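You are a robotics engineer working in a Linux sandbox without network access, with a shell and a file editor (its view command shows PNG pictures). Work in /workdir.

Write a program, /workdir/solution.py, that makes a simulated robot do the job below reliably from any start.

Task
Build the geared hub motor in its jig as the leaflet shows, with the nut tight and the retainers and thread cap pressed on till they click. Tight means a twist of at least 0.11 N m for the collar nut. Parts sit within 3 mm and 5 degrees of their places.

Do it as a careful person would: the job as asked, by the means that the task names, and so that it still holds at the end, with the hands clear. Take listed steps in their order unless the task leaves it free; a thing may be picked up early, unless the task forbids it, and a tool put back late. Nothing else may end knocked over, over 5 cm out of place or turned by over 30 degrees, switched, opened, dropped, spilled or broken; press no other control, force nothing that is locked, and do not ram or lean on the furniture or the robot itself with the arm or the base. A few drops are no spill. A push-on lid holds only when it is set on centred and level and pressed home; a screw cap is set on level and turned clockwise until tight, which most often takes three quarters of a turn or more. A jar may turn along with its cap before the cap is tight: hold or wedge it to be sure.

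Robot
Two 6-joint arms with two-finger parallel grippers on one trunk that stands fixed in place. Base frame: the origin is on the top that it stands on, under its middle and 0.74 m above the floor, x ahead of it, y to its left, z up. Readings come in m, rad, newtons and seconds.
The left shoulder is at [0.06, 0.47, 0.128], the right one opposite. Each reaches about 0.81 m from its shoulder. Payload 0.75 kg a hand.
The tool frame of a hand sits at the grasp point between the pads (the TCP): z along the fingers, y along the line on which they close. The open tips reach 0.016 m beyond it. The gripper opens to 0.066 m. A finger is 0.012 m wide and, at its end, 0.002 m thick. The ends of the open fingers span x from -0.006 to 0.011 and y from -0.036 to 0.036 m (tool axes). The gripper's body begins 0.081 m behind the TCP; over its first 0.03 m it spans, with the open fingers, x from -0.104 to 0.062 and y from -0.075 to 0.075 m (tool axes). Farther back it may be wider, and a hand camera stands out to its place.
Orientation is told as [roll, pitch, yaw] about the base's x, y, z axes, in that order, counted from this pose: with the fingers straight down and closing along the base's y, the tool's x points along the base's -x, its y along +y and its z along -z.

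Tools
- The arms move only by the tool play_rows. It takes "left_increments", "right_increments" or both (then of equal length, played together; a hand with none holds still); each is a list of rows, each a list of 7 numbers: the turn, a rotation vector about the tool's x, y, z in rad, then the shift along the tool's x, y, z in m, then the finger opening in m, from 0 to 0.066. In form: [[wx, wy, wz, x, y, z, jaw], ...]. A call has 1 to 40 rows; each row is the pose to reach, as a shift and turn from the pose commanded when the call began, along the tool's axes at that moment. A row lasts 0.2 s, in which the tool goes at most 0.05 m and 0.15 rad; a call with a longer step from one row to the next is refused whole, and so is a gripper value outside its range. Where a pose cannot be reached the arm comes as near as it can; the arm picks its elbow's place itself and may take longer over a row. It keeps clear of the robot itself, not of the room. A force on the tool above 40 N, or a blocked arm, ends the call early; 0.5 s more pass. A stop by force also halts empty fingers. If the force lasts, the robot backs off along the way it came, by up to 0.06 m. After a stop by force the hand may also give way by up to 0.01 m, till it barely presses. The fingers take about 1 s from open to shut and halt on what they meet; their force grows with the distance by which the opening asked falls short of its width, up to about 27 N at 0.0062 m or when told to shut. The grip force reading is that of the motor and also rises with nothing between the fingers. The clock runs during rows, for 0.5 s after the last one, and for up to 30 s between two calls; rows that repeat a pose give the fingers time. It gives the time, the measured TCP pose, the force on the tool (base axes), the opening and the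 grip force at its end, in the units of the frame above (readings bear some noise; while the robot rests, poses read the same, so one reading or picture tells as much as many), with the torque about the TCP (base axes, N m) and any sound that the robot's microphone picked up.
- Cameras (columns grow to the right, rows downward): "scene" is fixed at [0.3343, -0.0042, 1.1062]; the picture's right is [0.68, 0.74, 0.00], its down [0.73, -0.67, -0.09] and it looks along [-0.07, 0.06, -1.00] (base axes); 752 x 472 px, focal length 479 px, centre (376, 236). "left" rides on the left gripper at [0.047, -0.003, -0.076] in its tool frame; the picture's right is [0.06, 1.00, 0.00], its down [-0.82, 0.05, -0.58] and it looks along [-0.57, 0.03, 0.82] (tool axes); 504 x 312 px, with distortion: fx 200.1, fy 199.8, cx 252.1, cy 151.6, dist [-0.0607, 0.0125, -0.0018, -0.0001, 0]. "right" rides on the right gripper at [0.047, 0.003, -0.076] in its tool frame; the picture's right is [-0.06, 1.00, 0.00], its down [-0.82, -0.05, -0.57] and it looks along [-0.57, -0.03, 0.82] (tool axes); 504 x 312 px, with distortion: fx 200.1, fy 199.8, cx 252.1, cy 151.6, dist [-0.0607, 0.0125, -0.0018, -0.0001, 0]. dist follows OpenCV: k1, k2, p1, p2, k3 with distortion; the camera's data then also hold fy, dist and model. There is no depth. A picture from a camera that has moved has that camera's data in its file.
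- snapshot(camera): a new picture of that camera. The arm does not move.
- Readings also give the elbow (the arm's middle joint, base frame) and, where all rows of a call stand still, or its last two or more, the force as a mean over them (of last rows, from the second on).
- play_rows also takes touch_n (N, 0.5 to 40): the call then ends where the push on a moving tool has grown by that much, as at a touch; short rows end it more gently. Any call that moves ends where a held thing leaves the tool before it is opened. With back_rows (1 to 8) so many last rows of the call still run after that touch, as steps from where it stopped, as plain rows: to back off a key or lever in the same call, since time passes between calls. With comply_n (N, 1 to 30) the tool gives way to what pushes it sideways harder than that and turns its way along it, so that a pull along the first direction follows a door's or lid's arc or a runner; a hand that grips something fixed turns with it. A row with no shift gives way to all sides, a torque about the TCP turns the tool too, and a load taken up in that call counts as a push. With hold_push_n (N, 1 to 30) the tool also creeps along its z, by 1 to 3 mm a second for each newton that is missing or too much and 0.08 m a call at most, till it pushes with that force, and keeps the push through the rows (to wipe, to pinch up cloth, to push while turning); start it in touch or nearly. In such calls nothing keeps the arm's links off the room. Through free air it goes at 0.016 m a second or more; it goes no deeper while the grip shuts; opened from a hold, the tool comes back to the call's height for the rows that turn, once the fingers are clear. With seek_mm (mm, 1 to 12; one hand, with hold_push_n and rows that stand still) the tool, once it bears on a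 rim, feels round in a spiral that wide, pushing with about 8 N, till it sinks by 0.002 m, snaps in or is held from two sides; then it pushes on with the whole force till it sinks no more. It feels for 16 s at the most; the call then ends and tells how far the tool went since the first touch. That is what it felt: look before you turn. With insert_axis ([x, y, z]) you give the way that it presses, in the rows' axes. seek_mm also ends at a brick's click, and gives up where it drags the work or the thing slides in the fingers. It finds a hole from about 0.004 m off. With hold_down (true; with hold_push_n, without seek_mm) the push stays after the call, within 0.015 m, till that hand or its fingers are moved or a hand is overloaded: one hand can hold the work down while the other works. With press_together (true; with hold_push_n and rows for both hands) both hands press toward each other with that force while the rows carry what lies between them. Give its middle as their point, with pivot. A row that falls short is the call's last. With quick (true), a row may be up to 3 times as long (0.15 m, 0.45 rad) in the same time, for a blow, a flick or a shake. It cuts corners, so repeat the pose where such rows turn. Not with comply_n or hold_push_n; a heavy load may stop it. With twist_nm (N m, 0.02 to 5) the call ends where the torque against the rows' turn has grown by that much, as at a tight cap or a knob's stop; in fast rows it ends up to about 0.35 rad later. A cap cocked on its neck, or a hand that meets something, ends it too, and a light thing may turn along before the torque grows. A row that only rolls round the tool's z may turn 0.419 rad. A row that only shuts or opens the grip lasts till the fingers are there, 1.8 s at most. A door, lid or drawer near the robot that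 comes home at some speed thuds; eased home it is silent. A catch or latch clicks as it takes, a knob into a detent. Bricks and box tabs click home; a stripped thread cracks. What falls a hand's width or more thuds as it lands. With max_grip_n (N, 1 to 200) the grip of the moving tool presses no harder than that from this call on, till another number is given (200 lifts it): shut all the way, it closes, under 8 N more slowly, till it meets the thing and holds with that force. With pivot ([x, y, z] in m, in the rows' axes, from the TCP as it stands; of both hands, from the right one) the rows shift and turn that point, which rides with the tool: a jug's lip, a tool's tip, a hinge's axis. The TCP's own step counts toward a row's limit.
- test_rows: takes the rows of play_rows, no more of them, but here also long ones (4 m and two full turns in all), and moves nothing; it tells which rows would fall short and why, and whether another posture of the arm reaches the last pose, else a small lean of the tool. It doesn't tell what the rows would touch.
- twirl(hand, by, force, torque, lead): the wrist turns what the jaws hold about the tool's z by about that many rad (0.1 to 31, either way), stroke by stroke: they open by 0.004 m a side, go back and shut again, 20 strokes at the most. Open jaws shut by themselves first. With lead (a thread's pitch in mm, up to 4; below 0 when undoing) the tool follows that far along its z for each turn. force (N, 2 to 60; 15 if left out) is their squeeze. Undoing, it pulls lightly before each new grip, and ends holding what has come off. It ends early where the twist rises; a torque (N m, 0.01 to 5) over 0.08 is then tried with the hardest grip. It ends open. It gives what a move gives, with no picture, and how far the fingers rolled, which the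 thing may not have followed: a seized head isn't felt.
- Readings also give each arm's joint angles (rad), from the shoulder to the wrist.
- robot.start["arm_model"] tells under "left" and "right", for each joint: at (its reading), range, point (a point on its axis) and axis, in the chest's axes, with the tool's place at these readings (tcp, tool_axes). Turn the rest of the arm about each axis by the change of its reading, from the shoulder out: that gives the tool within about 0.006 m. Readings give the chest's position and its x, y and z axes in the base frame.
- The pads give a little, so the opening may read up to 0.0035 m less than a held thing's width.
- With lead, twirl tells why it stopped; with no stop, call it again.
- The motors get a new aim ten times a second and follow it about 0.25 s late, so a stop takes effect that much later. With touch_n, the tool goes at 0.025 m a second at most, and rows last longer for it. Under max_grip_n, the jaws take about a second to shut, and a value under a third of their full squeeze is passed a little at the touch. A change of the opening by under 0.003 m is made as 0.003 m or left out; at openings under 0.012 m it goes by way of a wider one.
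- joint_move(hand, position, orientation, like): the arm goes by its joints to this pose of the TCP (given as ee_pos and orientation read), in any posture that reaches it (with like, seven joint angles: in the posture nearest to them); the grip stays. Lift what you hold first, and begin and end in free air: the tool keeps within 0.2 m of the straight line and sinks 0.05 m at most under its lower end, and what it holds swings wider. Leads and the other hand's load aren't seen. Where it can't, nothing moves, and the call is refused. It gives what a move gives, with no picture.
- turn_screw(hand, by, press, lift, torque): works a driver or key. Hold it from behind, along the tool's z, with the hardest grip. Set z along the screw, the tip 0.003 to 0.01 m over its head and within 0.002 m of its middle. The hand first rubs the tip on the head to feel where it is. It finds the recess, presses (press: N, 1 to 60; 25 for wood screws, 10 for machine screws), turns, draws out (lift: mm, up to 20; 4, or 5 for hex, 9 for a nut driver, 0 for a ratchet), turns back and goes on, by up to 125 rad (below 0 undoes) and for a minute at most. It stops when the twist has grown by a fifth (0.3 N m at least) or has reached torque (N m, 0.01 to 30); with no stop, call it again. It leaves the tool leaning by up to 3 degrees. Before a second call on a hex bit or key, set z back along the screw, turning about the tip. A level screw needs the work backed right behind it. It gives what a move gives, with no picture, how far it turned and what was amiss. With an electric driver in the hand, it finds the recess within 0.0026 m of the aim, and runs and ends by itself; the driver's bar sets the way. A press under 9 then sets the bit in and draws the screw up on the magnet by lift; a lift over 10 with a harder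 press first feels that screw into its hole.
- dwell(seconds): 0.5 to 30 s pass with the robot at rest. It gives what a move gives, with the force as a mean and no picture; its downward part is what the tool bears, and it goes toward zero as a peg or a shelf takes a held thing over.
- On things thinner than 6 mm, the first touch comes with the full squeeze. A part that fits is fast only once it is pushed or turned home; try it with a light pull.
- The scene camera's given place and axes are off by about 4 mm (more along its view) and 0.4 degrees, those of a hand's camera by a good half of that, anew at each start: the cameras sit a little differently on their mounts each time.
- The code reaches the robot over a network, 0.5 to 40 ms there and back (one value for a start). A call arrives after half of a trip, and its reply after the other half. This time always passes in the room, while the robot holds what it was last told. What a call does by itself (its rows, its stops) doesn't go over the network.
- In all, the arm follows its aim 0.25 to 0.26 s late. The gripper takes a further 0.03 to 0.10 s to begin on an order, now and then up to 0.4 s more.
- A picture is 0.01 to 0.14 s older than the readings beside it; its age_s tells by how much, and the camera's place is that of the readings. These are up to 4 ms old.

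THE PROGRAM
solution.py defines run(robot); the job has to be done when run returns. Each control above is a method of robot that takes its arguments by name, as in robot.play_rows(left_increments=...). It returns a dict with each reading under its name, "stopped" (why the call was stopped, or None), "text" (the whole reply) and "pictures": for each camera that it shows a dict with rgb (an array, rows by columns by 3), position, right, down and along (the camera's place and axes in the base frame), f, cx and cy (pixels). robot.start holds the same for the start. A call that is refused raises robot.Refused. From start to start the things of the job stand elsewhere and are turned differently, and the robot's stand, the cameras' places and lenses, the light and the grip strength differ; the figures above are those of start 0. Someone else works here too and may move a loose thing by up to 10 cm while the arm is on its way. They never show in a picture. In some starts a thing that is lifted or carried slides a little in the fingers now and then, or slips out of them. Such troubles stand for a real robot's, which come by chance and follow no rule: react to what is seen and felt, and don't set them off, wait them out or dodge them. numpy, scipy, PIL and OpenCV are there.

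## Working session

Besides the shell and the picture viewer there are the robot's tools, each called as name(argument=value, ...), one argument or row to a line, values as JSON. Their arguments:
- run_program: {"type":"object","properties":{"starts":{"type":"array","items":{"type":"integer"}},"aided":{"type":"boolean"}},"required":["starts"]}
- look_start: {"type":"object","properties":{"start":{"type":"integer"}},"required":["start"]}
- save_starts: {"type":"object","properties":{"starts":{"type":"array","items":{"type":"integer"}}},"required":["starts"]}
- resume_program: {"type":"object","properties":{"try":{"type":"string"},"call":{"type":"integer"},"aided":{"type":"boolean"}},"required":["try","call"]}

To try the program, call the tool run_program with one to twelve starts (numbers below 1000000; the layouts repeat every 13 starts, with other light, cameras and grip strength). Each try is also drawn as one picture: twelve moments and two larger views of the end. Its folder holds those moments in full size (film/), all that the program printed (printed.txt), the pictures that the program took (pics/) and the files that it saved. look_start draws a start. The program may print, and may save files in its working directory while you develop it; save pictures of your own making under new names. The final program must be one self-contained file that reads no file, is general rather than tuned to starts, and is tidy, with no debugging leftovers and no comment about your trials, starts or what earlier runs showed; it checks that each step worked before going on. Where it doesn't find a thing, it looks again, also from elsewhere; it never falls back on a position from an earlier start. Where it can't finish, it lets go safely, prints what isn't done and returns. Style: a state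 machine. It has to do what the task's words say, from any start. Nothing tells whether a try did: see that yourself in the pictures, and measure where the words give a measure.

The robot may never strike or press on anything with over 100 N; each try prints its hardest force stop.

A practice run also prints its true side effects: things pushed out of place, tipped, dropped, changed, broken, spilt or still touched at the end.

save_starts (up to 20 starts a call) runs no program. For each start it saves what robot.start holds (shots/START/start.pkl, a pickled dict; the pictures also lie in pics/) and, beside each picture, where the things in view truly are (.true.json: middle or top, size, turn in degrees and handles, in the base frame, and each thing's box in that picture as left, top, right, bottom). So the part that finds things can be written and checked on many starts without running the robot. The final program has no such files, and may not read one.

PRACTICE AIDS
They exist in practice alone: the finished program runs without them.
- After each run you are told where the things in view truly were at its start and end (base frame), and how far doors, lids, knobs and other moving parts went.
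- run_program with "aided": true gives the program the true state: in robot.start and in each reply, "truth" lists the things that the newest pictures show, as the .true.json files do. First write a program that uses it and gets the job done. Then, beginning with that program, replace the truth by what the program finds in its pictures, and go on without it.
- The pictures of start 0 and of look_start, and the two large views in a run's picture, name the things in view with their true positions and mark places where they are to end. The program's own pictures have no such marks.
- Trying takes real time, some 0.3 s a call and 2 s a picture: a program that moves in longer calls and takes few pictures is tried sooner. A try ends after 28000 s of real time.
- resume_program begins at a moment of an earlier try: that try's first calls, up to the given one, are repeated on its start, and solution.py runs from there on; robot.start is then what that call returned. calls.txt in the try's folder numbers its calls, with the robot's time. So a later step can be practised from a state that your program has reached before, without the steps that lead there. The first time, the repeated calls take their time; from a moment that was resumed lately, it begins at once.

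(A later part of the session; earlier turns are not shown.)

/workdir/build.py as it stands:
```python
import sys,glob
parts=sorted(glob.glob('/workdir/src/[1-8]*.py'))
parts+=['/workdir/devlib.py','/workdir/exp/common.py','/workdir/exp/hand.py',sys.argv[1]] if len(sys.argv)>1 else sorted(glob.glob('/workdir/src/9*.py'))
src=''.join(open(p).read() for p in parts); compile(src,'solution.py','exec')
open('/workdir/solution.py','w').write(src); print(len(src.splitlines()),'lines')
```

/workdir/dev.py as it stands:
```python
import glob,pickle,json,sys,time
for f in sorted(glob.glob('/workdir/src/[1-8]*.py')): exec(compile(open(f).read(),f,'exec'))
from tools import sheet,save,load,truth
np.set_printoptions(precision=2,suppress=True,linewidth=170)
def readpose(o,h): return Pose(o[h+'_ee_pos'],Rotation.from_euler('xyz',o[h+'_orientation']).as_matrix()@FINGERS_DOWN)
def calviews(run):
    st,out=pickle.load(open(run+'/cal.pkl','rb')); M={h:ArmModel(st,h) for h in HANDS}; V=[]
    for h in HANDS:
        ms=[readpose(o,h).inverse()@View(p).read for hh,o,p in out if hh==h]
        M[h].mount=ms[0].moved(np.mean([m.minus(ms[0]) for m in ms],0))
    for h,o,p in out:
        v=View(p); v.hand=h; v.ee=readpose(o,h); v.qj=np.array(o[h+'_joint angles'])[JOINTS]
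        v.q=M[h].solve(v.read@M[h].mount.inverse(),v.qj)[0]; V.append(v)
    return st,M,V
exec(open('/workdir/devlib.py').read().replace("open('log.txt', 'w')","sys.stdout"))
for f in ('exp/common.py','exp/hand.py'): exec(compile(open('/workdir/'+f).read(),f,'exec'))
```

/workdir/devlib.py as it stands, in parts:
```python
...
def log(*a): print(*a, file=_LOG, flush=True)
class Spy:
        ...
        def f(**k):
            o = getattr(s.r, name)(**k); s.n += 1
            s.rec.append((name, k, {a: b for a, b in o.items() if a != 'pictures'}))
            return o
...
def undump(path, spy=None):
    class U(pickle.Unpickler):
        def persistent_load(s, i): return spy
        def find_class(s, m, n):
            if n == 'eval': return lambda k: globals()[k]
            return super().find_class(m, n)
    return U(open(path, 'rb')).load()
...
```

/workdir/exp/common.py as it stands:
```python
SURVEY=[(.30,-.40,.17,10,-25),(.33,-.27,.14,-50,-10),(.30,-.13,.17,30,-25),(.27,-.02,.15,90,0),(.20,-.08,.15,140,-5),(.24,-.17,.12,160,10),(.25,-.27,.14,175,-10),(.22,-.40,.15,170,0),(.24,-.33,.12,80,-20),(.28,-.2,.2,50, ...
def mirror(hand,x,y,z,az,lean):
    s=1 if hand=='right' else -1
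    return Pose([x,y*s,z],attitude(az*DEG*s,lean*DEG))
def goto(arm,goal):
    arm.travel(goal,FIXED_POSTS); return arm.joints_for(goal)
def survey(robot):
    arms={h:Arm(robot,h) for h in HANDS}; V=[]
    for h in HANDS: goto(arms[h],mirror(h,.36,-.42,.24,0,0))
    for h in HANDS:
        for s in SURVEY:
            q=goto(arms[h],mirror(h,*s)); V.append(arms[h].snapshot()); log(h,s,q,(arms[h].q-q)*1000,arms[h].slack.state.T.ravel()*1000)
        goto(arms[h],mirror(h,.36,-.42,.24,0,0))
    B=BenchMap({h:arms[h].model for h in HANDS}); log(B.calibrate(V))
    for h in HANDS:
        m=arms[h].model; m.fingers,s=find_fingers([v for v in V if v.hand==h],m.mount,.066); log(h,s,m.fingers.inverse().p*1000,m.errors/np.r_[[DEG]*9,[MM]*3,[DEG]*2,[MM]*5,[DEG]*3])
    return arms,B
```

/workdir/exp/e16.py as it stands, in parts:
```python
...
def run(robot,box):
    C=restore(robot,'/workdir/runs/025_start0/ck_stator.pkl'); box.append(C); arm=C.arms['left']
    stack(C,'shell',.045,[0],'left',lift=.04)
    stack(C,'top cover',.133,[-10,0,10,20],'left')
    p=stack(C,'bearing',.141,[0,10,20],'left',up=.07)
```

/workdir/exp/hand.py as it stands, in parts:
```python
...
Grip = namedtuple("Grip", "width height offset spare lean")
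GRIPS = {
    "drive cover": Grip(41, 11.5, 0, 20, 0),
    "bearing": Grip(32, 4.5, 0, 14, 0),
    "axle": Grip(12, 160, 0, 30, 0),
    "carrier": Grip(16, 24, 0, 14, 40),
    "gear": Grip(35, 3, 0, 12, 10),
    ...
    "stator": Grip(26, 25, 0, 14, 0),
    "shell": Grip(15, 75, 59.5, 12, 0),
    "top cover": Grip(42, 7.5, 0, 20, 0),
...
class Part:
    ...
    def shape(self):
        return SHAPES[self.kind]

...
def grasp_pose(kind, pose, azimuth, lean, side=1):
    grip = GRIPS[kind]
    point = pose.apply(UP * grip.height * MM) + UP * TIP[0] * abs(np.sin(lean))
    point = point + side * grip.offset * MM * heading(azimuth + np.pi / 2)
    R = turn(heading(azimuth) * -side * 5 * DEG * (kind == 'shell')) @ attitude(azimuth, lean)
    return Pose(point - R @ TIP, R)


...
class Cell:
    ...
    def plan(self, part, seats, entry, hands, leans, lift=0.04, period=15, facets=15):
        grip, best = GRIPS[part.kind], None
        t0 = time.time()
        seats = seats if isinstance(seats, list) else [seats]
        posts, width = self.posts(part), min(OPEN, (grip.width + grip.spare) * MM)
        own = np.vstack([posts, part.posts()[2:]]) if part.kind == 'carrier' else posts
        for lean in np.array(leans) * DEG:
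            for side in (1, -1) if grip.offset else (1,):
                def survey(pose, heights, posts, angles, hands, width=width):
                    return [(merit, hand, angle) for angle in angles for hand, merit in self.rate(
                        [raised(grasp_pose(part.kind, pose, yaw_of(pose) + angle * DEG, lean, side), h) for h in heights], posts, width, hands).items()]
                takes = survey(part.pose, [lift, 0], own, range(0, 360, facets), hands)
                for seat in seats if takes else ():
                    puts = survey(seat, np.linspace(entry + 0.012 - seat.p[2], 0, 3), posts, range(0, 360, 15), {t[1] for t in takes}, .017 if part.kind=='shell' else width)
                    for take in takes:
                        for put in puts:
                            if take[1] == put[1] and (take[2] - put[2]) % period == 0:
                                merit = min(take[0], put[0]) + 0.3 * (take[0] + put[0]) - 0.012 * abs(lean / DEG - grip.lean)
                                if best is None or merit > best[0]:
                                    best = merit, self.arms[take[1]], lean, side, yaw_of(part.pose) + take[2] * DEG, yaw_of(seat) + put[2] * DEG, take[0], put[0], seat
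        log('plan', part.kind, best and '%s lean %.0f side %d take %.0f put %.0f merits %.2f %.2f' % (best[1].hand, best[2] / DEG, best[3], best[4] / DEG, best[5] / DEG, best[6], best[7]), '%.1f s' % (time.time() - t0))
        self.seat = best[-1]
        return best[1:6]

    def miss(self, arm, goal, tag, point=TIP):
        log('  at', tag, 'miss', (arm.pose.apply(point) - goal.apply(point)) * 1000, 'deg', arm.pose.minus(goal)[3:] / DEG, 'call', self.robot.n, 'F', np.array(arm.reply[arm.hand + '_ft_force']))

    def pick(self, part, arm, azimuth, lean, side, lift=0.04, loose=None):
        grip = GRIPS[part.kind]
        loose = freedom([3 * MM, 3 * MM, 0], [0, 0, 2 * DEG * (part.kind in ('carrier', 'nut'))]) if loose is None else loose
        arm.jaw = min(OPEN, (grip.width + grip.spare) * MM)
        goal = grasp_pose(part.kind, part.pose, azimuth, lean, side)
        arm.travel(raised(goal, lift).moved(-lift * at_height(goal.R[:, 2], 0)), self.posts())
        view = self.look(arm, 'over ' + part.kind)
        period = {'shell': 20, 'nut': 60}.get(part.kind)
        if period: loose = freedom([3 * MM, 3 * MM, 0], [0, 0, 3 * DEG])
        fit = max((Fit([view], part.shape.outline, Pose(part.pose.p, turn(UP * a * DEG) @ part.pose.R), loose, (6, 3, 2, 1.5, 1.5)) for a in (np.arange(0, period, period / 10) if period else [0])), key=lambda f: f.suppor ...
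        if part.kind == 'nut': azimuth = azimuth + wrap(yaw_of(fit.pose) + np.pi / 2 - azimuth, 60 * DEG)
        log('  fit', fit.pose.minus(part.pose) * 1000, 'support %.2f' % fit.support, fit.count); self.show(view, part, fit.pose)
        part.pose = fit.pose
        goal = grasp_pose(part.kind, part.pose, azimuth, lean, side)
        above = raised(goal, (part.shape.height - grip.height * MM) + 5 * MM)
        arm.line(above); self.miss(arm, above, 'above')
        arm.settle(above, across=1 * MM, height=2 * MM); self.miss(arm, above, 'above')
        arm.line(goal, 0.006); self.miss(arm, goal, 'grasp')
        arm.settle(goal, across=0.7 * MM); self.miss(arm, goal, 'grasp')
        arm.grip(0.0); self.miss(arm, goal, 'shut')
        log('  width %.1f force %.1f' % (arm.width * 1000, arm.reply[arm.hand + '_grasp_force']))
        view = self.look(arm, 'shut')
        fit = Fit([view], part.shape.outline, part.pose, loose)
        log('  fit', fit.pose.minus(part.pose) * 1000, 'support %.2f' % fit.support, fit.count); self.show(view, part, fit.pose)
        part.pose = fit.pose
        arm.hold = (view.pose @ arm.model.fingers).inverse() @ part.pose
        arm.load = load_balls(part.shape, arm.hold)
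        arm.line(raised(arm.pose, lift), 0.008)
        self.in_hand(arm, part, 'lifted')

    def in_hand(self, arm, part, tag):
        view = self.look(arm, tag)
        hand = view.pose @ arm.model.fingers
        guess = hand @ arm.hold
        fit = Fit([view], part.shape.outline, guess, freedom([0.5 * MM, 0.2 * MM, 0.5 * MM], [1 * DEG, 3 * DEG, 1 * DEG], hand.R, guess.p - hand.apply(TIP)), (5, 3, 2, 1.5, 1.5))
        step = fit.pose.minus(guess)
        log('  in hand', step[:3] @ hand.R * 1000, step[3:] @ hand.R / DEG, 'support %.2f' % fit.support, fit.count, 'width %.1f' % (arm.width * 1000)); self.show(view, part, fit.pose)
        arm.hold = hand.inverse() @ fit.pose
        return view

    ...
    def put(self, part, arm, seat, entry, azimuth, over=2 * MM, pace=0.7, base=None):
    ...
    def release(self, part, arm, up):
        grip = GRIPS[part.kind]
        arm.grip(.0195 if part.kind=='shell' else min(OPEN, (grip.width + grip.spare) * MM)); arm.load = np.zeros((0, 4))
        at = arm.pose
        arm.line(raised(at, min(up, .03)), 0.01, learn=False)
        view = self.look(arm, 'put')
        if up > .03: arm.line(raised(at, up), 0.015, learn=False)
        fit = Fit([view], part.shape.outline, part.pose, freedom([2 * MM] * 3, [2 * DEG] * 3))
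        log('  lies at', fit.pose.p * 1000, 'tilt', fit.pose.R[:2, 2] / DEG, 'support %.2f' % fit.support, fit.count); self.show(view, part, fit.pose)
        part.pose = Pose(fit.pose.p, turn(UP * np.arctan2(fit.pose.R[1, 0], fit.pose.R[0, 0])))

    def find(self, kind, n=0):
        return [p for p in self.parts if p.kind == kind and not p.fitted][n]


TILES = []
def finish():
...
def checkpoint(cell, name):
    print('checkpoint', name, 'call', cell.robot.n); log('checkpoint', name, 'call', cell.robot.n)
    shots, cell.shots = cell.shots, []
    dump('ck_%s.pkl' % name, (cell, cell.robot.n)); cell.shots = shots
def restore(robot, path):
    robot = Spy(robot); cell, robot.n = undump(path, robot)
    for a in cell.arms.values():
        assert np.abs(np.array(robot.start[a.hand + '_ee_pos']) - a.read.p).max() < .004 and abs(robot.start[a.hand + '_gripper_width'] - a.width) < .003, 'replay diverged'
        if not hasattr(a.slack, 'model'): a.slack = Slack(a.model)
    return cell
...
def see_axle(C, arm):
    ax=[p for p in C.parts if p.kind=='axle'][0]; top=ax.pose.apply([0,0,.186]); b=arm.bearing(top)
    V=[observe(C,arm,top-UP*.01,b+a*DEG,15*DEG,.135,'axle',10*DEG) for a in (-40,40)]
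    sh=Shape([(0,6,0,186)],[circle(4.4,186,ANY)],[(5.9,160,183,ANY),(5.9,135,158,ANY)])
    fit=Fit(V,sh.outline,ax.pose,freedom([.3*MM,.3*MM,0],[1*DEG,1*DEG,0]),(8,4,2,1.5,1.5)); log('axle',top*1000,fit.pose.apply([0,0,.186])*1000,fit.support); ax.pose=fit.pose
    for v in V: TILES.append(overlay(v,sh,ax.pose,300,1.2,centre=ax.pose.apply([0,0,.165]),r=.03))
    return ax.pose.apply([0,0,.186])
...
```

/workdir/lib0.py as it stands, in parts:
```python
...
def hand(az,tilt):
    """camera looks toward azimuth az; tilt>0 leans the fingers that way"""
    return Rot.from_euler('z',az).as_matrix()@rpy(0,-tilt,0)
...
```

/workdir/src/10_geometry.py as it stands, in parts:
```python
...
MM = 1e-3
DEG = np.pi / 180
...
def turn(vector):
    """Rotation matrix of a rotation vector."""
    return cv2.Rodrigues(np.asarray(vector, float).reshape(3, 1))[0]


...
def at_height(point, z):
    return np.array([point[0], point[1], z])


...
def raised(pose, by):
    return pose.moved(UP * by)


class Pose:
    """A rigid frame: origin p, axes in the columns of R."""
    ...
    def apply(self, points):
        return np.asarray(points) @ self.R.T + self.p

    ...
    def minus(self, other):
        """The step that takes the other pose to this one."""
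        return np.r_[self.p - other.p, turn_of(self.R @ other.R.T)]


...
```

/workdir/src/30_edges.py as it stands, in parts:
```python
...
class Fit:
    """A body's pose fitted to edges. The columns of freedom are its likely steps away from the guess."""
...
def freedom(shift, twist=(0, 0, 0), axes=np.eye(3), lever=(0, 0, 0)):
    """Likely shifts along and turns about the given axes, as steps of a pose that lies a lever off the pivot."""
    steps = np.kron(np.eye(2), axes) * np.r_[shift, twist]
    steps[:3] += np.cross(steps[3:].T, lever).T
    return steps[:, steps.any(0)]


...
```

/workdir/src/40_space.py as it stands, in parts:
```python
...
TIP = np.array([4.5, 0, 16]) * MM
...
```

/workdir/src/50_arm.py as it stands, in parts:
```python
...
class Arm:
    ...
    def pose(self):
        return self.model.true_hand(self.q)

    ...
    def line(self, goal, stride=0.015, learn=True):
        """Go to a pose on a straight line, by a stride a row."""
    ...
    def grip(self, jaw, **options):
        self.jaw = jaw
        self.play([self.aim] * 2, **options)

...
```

View /workdir/v/a.png

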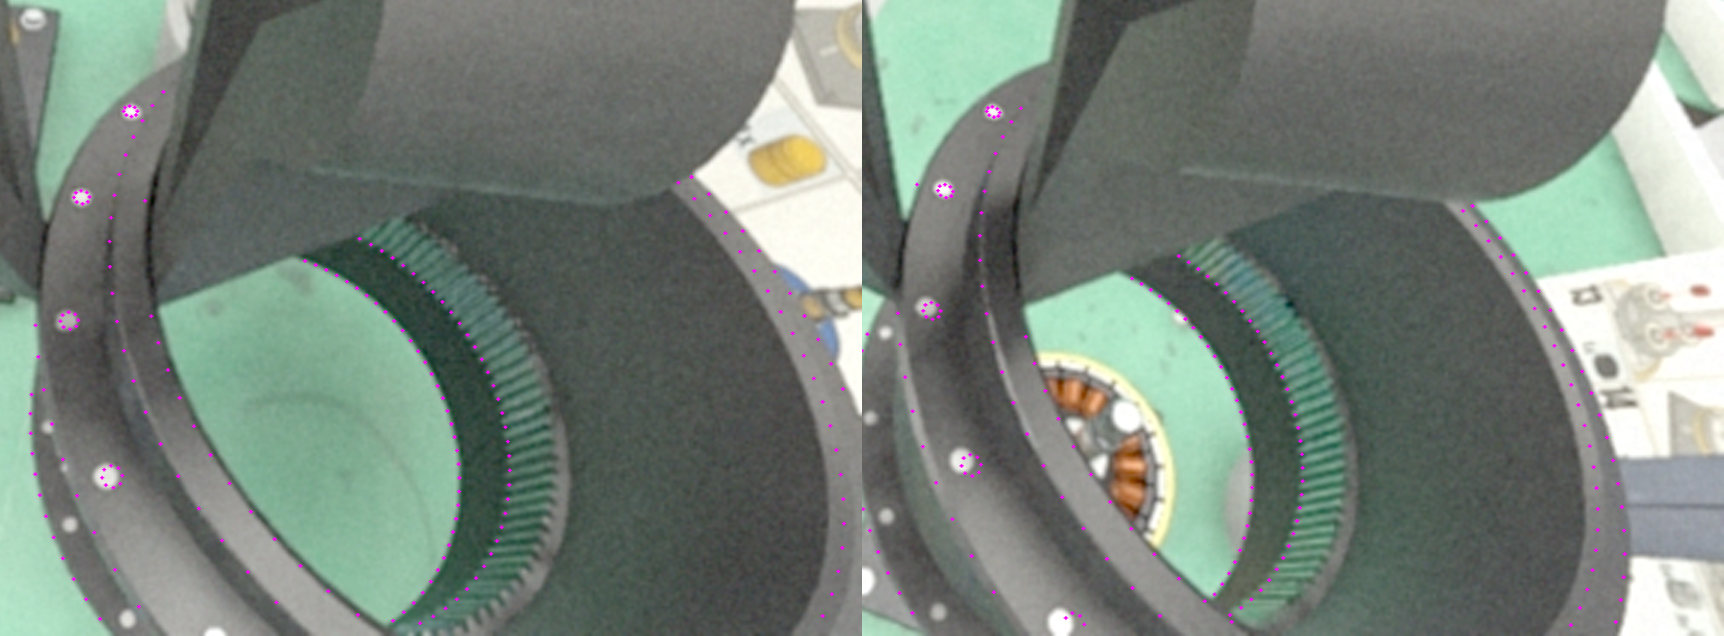

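```bash
cd /workdir && python - <<'E'
s=open('exp/hand.py').read()
s=s.replace("-side * 5 * DEG * (kind == 'shell')","-side * 25 * DEG * (kind == 'shell')")
s=s.replace('"shell": Grip(15, 75, 59.5, 12, 0)','"shell": Grip(14.5, 64.8, 50.4, 32, 0)')
s=s.replace(", .017 if part.kind=='shell' else width)",")").replace(".0195 if part.kind=='shell' else ","")
s=s.replace("arm.grip(0.0); self.miss(arm, goal, 'shut')","arm.grip(0.0, **GRIPOPT); self.miss(arm, goal, 'shut')").replace("TILES = []","TILES = []; GRIPOPT = {}")
a=s.index("        fit = Fit([view], part.shape.outline, guess, freedom([0.5"); b=s.index("        step = fit.pose.minus(guess)")
s=s[:a]+'''        pivot = hand.apply(TIP - [0, 0, 0.004]); fits = []
        for rx, ry in [(0, 0)] + [(0, a) for a in (-16, -8, 8, 16)] + [(a, 0) for a in (-9, -6, -3, 3, 6, 9) if GRIPS[part.kind].offset]:
            R = turn(hand.R @ [rx, ry, 0] * DEG); start = Pose(pivot + R @ (guess.p - pivot), R @ guess.R)
            fits.append(Fit([view], part.shape.outline, start, freedom([0.5 * MM, 0.2 * MM, 0.5 * MM], [1 * DEG, 3 * DEG, 1 * DEG], hand.R, start.p - pivot), (5, 3, 2, 1.5, 1.5)))
        fit = max(fits, key=lambda f: f.support + 0.05 * (f is fits[0]))
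'''+s[b:]
open('exp/hand.py','w').write(s)
E
cat > exp/e17.py <<'E'
@guarded
def run(robot,box):
    C=restore(robot,'/workdir/runs/025_start0/ck_stator.pkl'); box.append(C); arm=C.arms['left']
    top=see_axle(C,arm); p=C.find('shell'); seat=Pose(at_height(top,.056))
    arm,lean,side,a1,a2=C.plan(p,seat,.198,['left'],[0],lift=.04)
    C.pick(p,arm,a1,lean,side,lift=.02); at=arm.pose
    arm.line(raised(at,.05),.02); arm.line(at,.02); C.in_hand(arm,p,'shaken')
    arm.grip(0.0,max_grip_n=18); log(arm.reply['left_grasp_force']); C.in_hand(arm,p,'weak')
    arm.line(raised(at,.05),.02); arm.line(at,.02); C.in_hand(arm,p,'weak shaken')
    arm.grip(0.0,max_grip_n=200); C.in_hand(arm,p,'strong')
    C.put(p,arm,seat,.198,a2,over=0); C.in_hand(arm,p,'down'); p.pose=Pose(at_height(p.pose.p,.0455),p.pose.R); C.release(p,arm,.1); p.fitted=True
    checkpoint(C,'shell')
E
python build.py exp/e17.py; cat > t11.py <<'E'
from dev import *
class Fake:
    n=0
C,n=undump('runs/025_start0/ck_stator.pkl',Fake())
p=C.find('shell');a,lean,side,a1,a2=C.plan(p,Pose([.169,.039,.056]),.198,['left'],[0],lift=.03)
g=grasp_pose('shell',p.pose,a1,lean,side); print((g.apply(TIP)-p.pose.p)*1000,(g.apply([0,0,-.1])-p.pose.p)*1000)
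E
python t11.py
```

```text
1364 lines
plan shell left lean 0 side 1 take 300 put 300 merits 2.38 2.38 0.1 s
[43.65 25.2  64.8 ] [ 88.35  45.81 169.93]
```

```bash
cd /workdir; ls; wc -l src/*.py exp/*.py *.py
```

```text
build.py
cam.py
dev.py
devlib.py
exp
fing.py
fing2.py
fit1.py
kin.py
lib0.py
mv.py
pics
prof.py
prof2.py
prof3.py
refine.py
runs
sfm.py
shots
solution.py
src
start0
t1.py
t10.py
t11.py
t12.py
t2.py
t3.py
t4.py
t5.py
t6.py
t7.py
t8.py
t9.py
tools.py
v
   154 src/10_geometry.py
   236 src/20_model.py
   142 src/30_edges.py
   104 src/35_shapes.py
    67 src/40_space.py
   262 src/50_arm.py
    17 exp/common.py
    38 exp/e1.py
    17 exp/e10.py
    30 exp/e11.py
    23 exp/e12.py
    23 exp/e13.py
    16 exp/e14.py
    11 exp/e15.py
     6 exp/e16.py
    12 exp/e17.py
    10 exp/e2.py
     9 exp/e3.py
    13 exp/e4.py
    15 exp/e5.py
     8 exp/e6.py
    26 exp/e7.py
    17 exp/e8.py
    25 exp/e9.py
   330 exp/hand.py
     5 build.py
    23 cam.py
    16 dev.py
    40 devlib.py
    41 fing.py
    28 fing2.py
    59 fit1.py
    36 kin.py
    41 lib0.py
     4 mv.py
    22 prof.py
    33 prof2.py
    26 prof3.py
    21 refine.py
    86 sfm.py
  1364 solution.py
    11 t1.py
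    15 t10.py
     6 t11.py
    18 t12.py
    21 t2.py
    14 t3.py
    13 t4.py
    10 t5.py
    20 t6.py
    21 t7.py
    14 t8.py
    20 t9.py
    24 tools.py
  3663 total
```

```bash
cd /workdir; cat src/10_geometry.py src/20_model.py
```

```text
import copy

import cv2
import numpy as np
from scipy.spatial.transform import Rotation

MM = 1e-3
DEG = np.pi / 180
UP = np.array([0.0, 0.0, 1.0])
HANDS = ("left", "right")
JOINTS = [0, 1, 3, 4, 5, 6]
FINGERS_DOWN = np.diag([-1.0, 1.0, -1.0])


# ---------------------------------------------------------------- geometry

def turn(vector):
    """Rotation matrix of a rotation vector."""
    return cv2.Rodrigues(np.asarray(vector, float).reshape(3, 1))[0]


def turn_of(matrix):
    """Rotation vector of a rotation matrix."""
    return Rotation.from_matrix(matrix).as_rotvec()


def unit(vector):
    return vector / np.linalg.norm(vector, axis=-1, keepdims=True)


def wrap(angle, period=2 * np.pi):
    return (angle + period / 2) % period - period / 2


def angle_about(axis, a, b):
    """The turn about an axis that takes direction a towards direction b."""
    return np.arctan2(np.linalg.det([axis, a, b]), a @ b - (axis @ a) * (axis @ b))


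def heading(angle):
    return np.array([np.cos(angle), np.sin(angle), 0.0])


def at_height(point, z):
    return np.array([point[0], point[1], z])


def attitude(azimuth, lean=0.0):
    """Tool axes with the camera facing azimuth; a positive lean tips the fingers that way."""
    return turn(UP * azimuth) @ turn([0, -lean, 0]) @ FINGERS_DOWN


def azimuth_of(pose):
    return np.arctan2(pose.R[1, 1], pose.R[0, 1]) - np.pi / 2


def raised(pose, by):
    return pose.moved(UP * by)


class Pose:
    """A rigid frame: origin p, axes in the columns of R."""

    def __init__(self, p=(0, 0, 0), R=None):
        self.p = np.array(p, float)
        self.R = np.eye(3) if R is None else np.array(R, float)

    def __matmul__(self, other):
        return Pose(self.p + self.R @ other.p, self.R @ other.R)

    def inverse(self):
        return Pose(-self.R.T @ self.p, self.R.T)

    def apply(self, points):
        return np.asarray(points) @ self.R.T + self.p

    def local(self, points):
        return (np.asarray(points) - self.p) @ self.R

    def moved(self, step):
        """Shifted by step[:3] and turned about its origin by step[3:], in the outer axes."""
        return Pose(self.p + step[:3], turn(step[3:6]) @ self.R if len(step) > 3 else self.R)

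    def minus(self, other):
        """The step that takes the other pose to this one."""
        return np.r_[self.p - other.p, turn_of(self.R @ other.R.T)]


def slopes(function, size, step=1e-5):
    """Value and Jacobian of a vector function at zero."""
    value = function(np.zeros(size))
    return value, np.stack([(function(e * step) - value) / step for e in np.eye(size)], -1)


class View:
    """A picture with its lens and the camera's pose (axes: right, down, along)."""

    def __init__(self, picture):
        self.rgb = np.ascontiguousarray(picture["rgb"])
        self.focal = np.array([picture["f"], picture.get("fy", picture["f"])])
        self.centre = np.array([picture["cx"], picture["cy"]])
        self.dist = np.array(picture.get("dist", np.zeros(5)), float)
        left, _, right = np.linalg.svd(np.array([picture[k] for k in ("right", "down", "along")]).T)
        self.read = Pose(picture["position"], left @ right)
        self.pose = self.read
        self.blurred = None
        self.covered = np.zeros(self.rgb.shape[:2], np.uint8)

    def smooth(self):
        if self.blurred is None:
            self.blurred = cv2.GaussianBlur(self.rgb.astype(np.float32), (0, 0), 0.6)
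        return self.blurred

    def bend(self, x, y):
        k1, k2, p1, p2, k3 = self.dist.tolist()
        r2 = np.minimum(x * x + y * y, 3.0)
        gain = 1 + r2 * (k1 + r2 * (k2 + r2 * k3))
        return (x * gain + 2 * p1 * x * y + p2 * (r2 + 2 * x * x),
                y * gain + p1 * (r2 + 2 * y * y) + 2 * p2 * x * y)

    def pixels(self, points):
        local = self.pose.local(points)
        depth = np.maximum(local[..., 2], 1e-4)
        return np.stack(self.bend(local[..., 0] / depth, local[..., 1] / depth), -1) * self.focal + self.centre

    def rays(self, pixels):
        """Directions of pixels in the camera's own axes, with unit depth."""
        seen = (np.asarray(pixels, float) - self.centre) / self.focal
        flat = seen.copy()
        for _ in range(10):
            flat += seen - np.stack(self.bend(flat[..., 0], flat[..., 1]), -1)
        return np.concatenate([flat, np.ones_like(flat[..., :1])], -1)

    def on_level(self, pixels, z):
        rays = self.rays(pixels) @ self.pose.R.T
        return self.pose.p + rays * ((z - self.pose.p[2]) / rays[..., 2:])

    def sees(self, points, margin=3):
        """Which of the points lie in the picture and clear of the fingers."""
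        pixels = np.rint(self.pixels(points)).astype(int)
        inside = np.clip(pixels, margin, np.array(self.covered.shape[::-1]) - 1 - margin)
        return (pixels == inside).all(-1) & (self.covered[inside[..., 1], inside[..., 0]] == 0)


def sample(image, pixels, mode=cv2.INTER_LINEAR):
    """Image values at an array of pixel positions."""
    grid = np.asarray(pixels, np.float32)
    flat = grid.reshape(-1, grid.shape[-2], 2)
    return cv2.remap(image, flat, None, mode).reshape(grid.shape[:-1] + image.shape[2:])


def level_grid(low, high, pitch, z):
    xs, ys = np.arange(low[0], high[0], pitch), np.arange(low[1], high[1], pitch)
    return np.stack(np.broadcast_arrays(xs[:, None], ys[None], z), -1)


# ---------------------------------------------------------------- arm model and self-calibration

CAMERA_ON_HAND = np.array([0.047, 0.0, -0.076])
LINK_MASSES = (0.8, 0.32, 0.4, 0.12, 0.55)
ERROR_SPREAD = np.r_[np.array([0.6, 0.6, 0.6, 3, 3, 4]) * DEG,   # joint offsets
                     np.array([0.08, 0.15, 0.3]) * DEG,          # bending per N m
                     [2 * MM] * 3, [0.3 * DEG] * 2,              # place of the arm's foot
                     [1 * MM] * 2,                               # link lengths
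                     [4 * MM] * 3, [0.3 * DEG] * 3]              # camera mount
READING_NOISE = np.r_[[0.2 * MM] * 3, [0.05 * DEG] * 3]
FEATURE_NOISE = 0.6 / 200
MAP_PITCH = 0.8 * MM
BENCH_LOW, BENCH_HIGH = np.array([-0.10, -0.56]), np.array([0.43, 0.56])


class ArmModel:
    """Kinematics of one arm, and the errors that lie between its readings and its true pose."""

    def __init__(self, start, hand):
        model = start["arm_model"][hand]
        chest = np.array(start["chest position"])
        left, _, right = np.linalg.svd(np.array(model["tool_axes"]).T)
        self.home = np.array(model["at"])[JOINTS]
        self.limits = np.array(model["range"])[JOINTS]
        self.points = np.array(model["point"])[JOINTS] + chest
        self.axes = unit(np.array(model["axis"])[JOINTS])
        self.tool = Pose(np.array(model["tcp"]) + chest, left @ right)
        self.errors = np.zeros(len(ERROR_SPREAD))
        self.certainty = np.diag(ERROR_SPREAD ** -2.0)
        self.mount = Pose(CAMERA_ON_HAND)
        self.fingers = Pose()

    def chain(self, q):
        """Tool pose, joint points and joint axes."""
        frame, points, axes = Pose(), [], []
        for point, axis, angle in zip(self.points, self.axes, q - self.home):
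            points.append(frame.apply(point))
            axes.append(frame.R @ axis)
            R = turn(axis * angle)
            frame = frame @ Pose(point - R @ point, R)
        return frame @ self.tool, np.array(points), np.array(axes)

    def forward(self, q):
        return self.chain(q)[0]

    def jacobian(self, q, point=None):
        tool, points, axes = self.chain(q)
        return np.vstack([np.cross(axes, (tool.p if point is None else point) - points).T, axes.T])

    def solve(self, goal, q, forward=None):
        """Joint angles near q that give the goal, and the distance that remains."""
        q = np.array(q, float)
        for _ in range(50):
            gap = goal.minus((forward or self.forward)(q))
            if np.abs(gap).max() < 2e-6:
                break
            J = self.jacobian(q)
            step = np.linalg.solve(J.T @ J + 1e-6 * np.eye(6), J.T @ gap)
            q += step * min(1.0, 0.3 / np.abs(step).max())
        return q, np.abs(gap).max()

    def rough_joints(self, goal):
        """Joint angles for a true pose of the hand in closed form, and the places of the elbow and the wrist."""
        shoulder, axes = self.points[1], self.axes
        upper, fore = self.points[2] - shoulder, self.points[4] - self.points[2]
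        span = goal.apply(self.tool.local(self.points[4])) - shoulder
        bend = np.arccos(np.clip((span @ span - upper @ upper - fore @ fore) / 2 / np.sqrt(upper @ upper * (fore @ fore)), -1, 1))
        turns = np.zeros(6)
        turns[0] = angle_about(axes[0], upper + fore, span)
        before = angle_about(axes[2], upper, fore)
        turns[2] = np.sign(before) * bend - before
        waist, elbow = turn(axes[0] * turns[0]), turn(axes[2] * turns[2])
        turns[1] = angle_about(axes[1], upper + elbow @ fore, span @ waist)
        lifted = waist @ turn(axes[1] * turns[1])
        wrist = (lifted @ elbow).T @ goal.R @ self.tool.R.T
        before = angle_about(axes[4], axes[3], axes[5])
        turns[4] = np.sign(before) * np.arccos(np.clip(axes[3] @ wrist @ axes[5], -1, 1)) - before
        nod = turn(axes[4] * turns[4])
        turns[3] = angle_about(axes[3], nod @ axes[5], wrist @ axes[5])
        turns[5] = angle_about(axes[5], axes[4], wrist @ axes[4] @ turn(axes[3] * turns[3]) @ nod)
        return wrap(self.home + turns - self.errors[:6]), shoulder + lifted @ upper, shoulder + span

    def weight_torques(self, q):
        """The torque that the arm's own weight puts on each joint."""
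        tool, points, axes = self.chain(q)
        centres = np.vstack([(points[1:5] + points[2:6]) / 2, tool.apply([-0.012, 0, -0.09])])
        levers = np.triu(np.ones((6, 5)), -1)[..., None] * (centres - points[:, None]) * np.array(LINK_MASSES)[:, None]
        moments = 9.81 * levers.sum(1)
        return moments[:, 0] * axes[:, 1] - moments[:, 1] * axes[:, 0]

    def true_tool(self, q, errors=None):
        e = self.errors if errors is None else errors
        bent = q + e[:6]
        bent[[1, 2, 4]] += e[6:9] * self.weight_torques(q)[[1, 2, 4]]
        tool, points, _ = self.chain(bent)
        tool.p += e[14] * unit(points[2] - points[1]) + e[15] * unit(points[4] - points[2])
        tip = turn([e[12], e[13], 0])
        return Pose(points[0] - tip @ points[0] + e[9:12], tip) @ tool

    def true_camera(self, q, errors=None):
        e = self.errors if errors is None else errors
        return self.true_tool(q, e) @ self.mount.moved(e[16:22])

    def true_hand(self, q):
        """True pose of the grasp point between the finger pads."""
        return self.true_camera(q) @ self.fingers


def bench_mask(rgb):
    """Pixels that show the green bench top."""
    red, green, blue = cv2.split(cv2.GaussianBlur(rgb, (0, 0), 1).astype(np.float32) + 1)
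    mask = ((green > 1.1 * red) & (green > 1.03 * blue) & (green > 60)).astype(np.uint8)
    return cv2.erode(cv2.morphologyEx(mask, cv2.MORPH_CLOSE, np.ones((3, 3))), np.ones((7, 7)))


def bench_features(view):
    """Stains on the bench top: their rays in the view and their descriptors seen from above."""
    foot = view.pose.p[:2]
    reach = min(0.36, 2.0 * view.pose.p[2])
    low, high = np.maximum(foot - reach, BENCH_LOW), np.minimum(foot + reach, BENCH_HIGH)
    grid = level_grid(low, high, MAP_PITCH, 0.0).astype(np.float32)
    pixels = view.pixels(grid)
    shade = sample(np.log(view.rgb[..., 1].astype(np.float32) + 5), pixels, cv2.INTER_CUBIC)
    mask = sample(bench_mask(view.rgb), pixels, cv2.INTER_NEAREST)
    mask = (mask * (np.linalg.norm(grid[..., :2] - foot, axis=-1) < reach)).astype(np.float32)
    ground = cv2.GaussianBlur(shade * mask, (0, 0), 10) / (cv2.GaussianBlur(mask, (0, 0), 10) + 1e-4)
    image = np.clip(128 + 400 * cv2.GaussianBlur((shade - ground) * mask, (0, 0), 1.2), 0, 255).astype(np.uint8)
    sift = cv2.SIFT_create(contrastThreshold=0.02)
    found = {k.pt: k for k in sift.detect(image, cv2.erode(mask.astype(np.uint8), np.ones((7, 7)))) if k.size < 18}
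    keys = sorted(found.values(), key=lambda k: -k.response)[:350]
    if not keys:
        return np.zeros((0, 3)), np.zeros((0, 128), np.float32)
    for key in keys:
        key.angle = 0
    keys, descriptors = sift.compute(image, keys)
    flat = low + (np.array([k.pt[::-1] for k in keys]) - 0.25) * MAP_PITCH
    local = view.pose.local(np.c_[flat, np.zeros(len(flat))])
    return local / local[:, 2:], descriptors


def on_bench(pose, rays):
    rays = rays @ pose.R.T
    return pose.p - rays * (pose.p[2] / rays[:, 2:])


def match_features(a, b, radius):
    """Index pairs of the stains that two views share."""
    if min(len(a.stains), len(b.stains)) < 8:
        return [], []
    here, there = (on_bench(v.pose, v.stains)[:, :2] for v in (a, b))
    unlike = (a.looks ** 2).sum(1)[:, None] + (b.looks ** 2).sum(1) - 2 * a.looks @ b.looks.T
    unlike[np.linalg.norm(here[:, None] - there, axis=-1) > radius] = np.inf
    best = unlike.argmin(1)
    i = np.flatnonzero((unlike.argmin(0)[best] == np.arange(len(best))) & (unlike.min(1) < 230 ** 2))
    if len(i) < 9:
        return [], []
    _, inliers = cv2.findHomography(here[i] / MM, there[best[i]] / MM, cv2.RANSAC, 1.2)
    i = i[inliers[:, 0] > 0] if inliers is not None and inliers.sum() >= 9 else i[:0]
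    return i, best[i]


class BenchMap:
    """The bench top's stains; views that share them give true camera poses and the arms' errors."""

    def __init__(self, models):
        self.models = models
        self.views = []

    def calibrate(self, views):
        """Adjust all survey views and both arm models together."""
        for radius in (0.06, 0.004):
            for view in views:
                view.stains, view.looks = bench_features(view)
            links = [(a, b, *match_features(a, b, radius)) for n, a in enumerate(views) for b in views[:n]]
            links = [link for link in links if len(link[2])]
            result = self.adjust(views, links, (8, 8, 4, 2, 1, 1, 1), keep=radius < 0.01)
        self.views = list(views)
        return result

    def locate(self, view):
        """Refine a new view's pose on the map, and the model of its arm with it."""
        view.stains, view.looks = bench_features(view)
        links = [(old, view, *match_features(old, view, 0.006)) for old in self.views]
        links = sorted((link for link in links if len(link[2])), key=lambda link: -len(link[2]))[:4]
        return self.adjust([view], links, (3, 1, 1), keep=True) if links else (0, 0.0)

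    def adjust(self, views, links, scales, keep):
        hands = sorted({view.hand for view in views})
        count = len(ERROR_SPREAD)
        slots = {id(view): np.arange(6) + 6 * n for n, view in enumerate(views)}
        slots.update({hand: np.arange(count) + 6 * len(views) + count * n for n, hand in enumerate(hands)})
        size = 6 * len(views) + count * len(hands)
        errors = {hand: self.models[hand].errors.copy() for hand in hands}
        misses = np.zeros(0)
        for scale in scales:
            normal, pull, misses = np.zeros((size, size)), np.zeros(size), [np.zeros(0)]

            def add(index, J, value, weight):
                normal[np.ix_(index, index)] += J.T @ (J * weight[:, None])
                pull[index] -= J.T @ (weight * value)

            for hand in hands:
                model = self.models[hand]
                normal[np.ix_(slots[hand], slots[hand])] += model.certainty
                pull[slots[hand]] -= model.certainty @ (errors[hand] - model.errors)
            for view in views:
                model, e = self.models[view.hand], errors[view.hand]
                gap, J = slopes(lambda d: view.pose.minus(model.true_camera(view.q, e + d)), count)
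                add(np.r_[slots[id(view)], slots[view.hand]], np.c_[np.eye(6), J], gap, READING_NOISE ** -2.0)
            for a, b, i, j in links:
                def transfer(d):
                    seen = b.pose.moved(d[6:]).local(on_bench(a.pose.moved(d[:6]), a.stains[i]))
                    return (seen[:, :2] / seen[:, 2:] - b.stains[j, :2]).ravel()

                gap, J = slopes(transfer, 12)
                miss = np.linalg.norm(gap.reshape(-1, 2), axis=1) / FEATURE_NOISE
                weight = np.repeat(FEATURE_NOISE ** -2 / (1 + (miss / scale) ** 2), 2)
                misses.append(miss)
                if id(a) in slots:
                    add(np.r_[slots[id(a)], slots[id(b)]], J, gap, weight)
                else:
                    add(slots[id(b)], J[:, 6:], gap, weight)
            step = np.linalg.solve(normal, pull)
            for view in views:
                view.pose = view.pose.moved(step[slots[id(view)]])
            for hand in hands:
                errors[hand] += step[slots[hand]]
        if keep:
            spread = np.linalg.inv(normal)
            for hand in hands:
                self.models[hand].errors = errors[hand]
                self.models[hand].certainty = np.linalg.inv(spread[np.ix_(slots[hand], slots[hand])])
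        misses = np.concatenate(misses)
        return len(misses), np.median(misses) if len(misses) else 0.0
```

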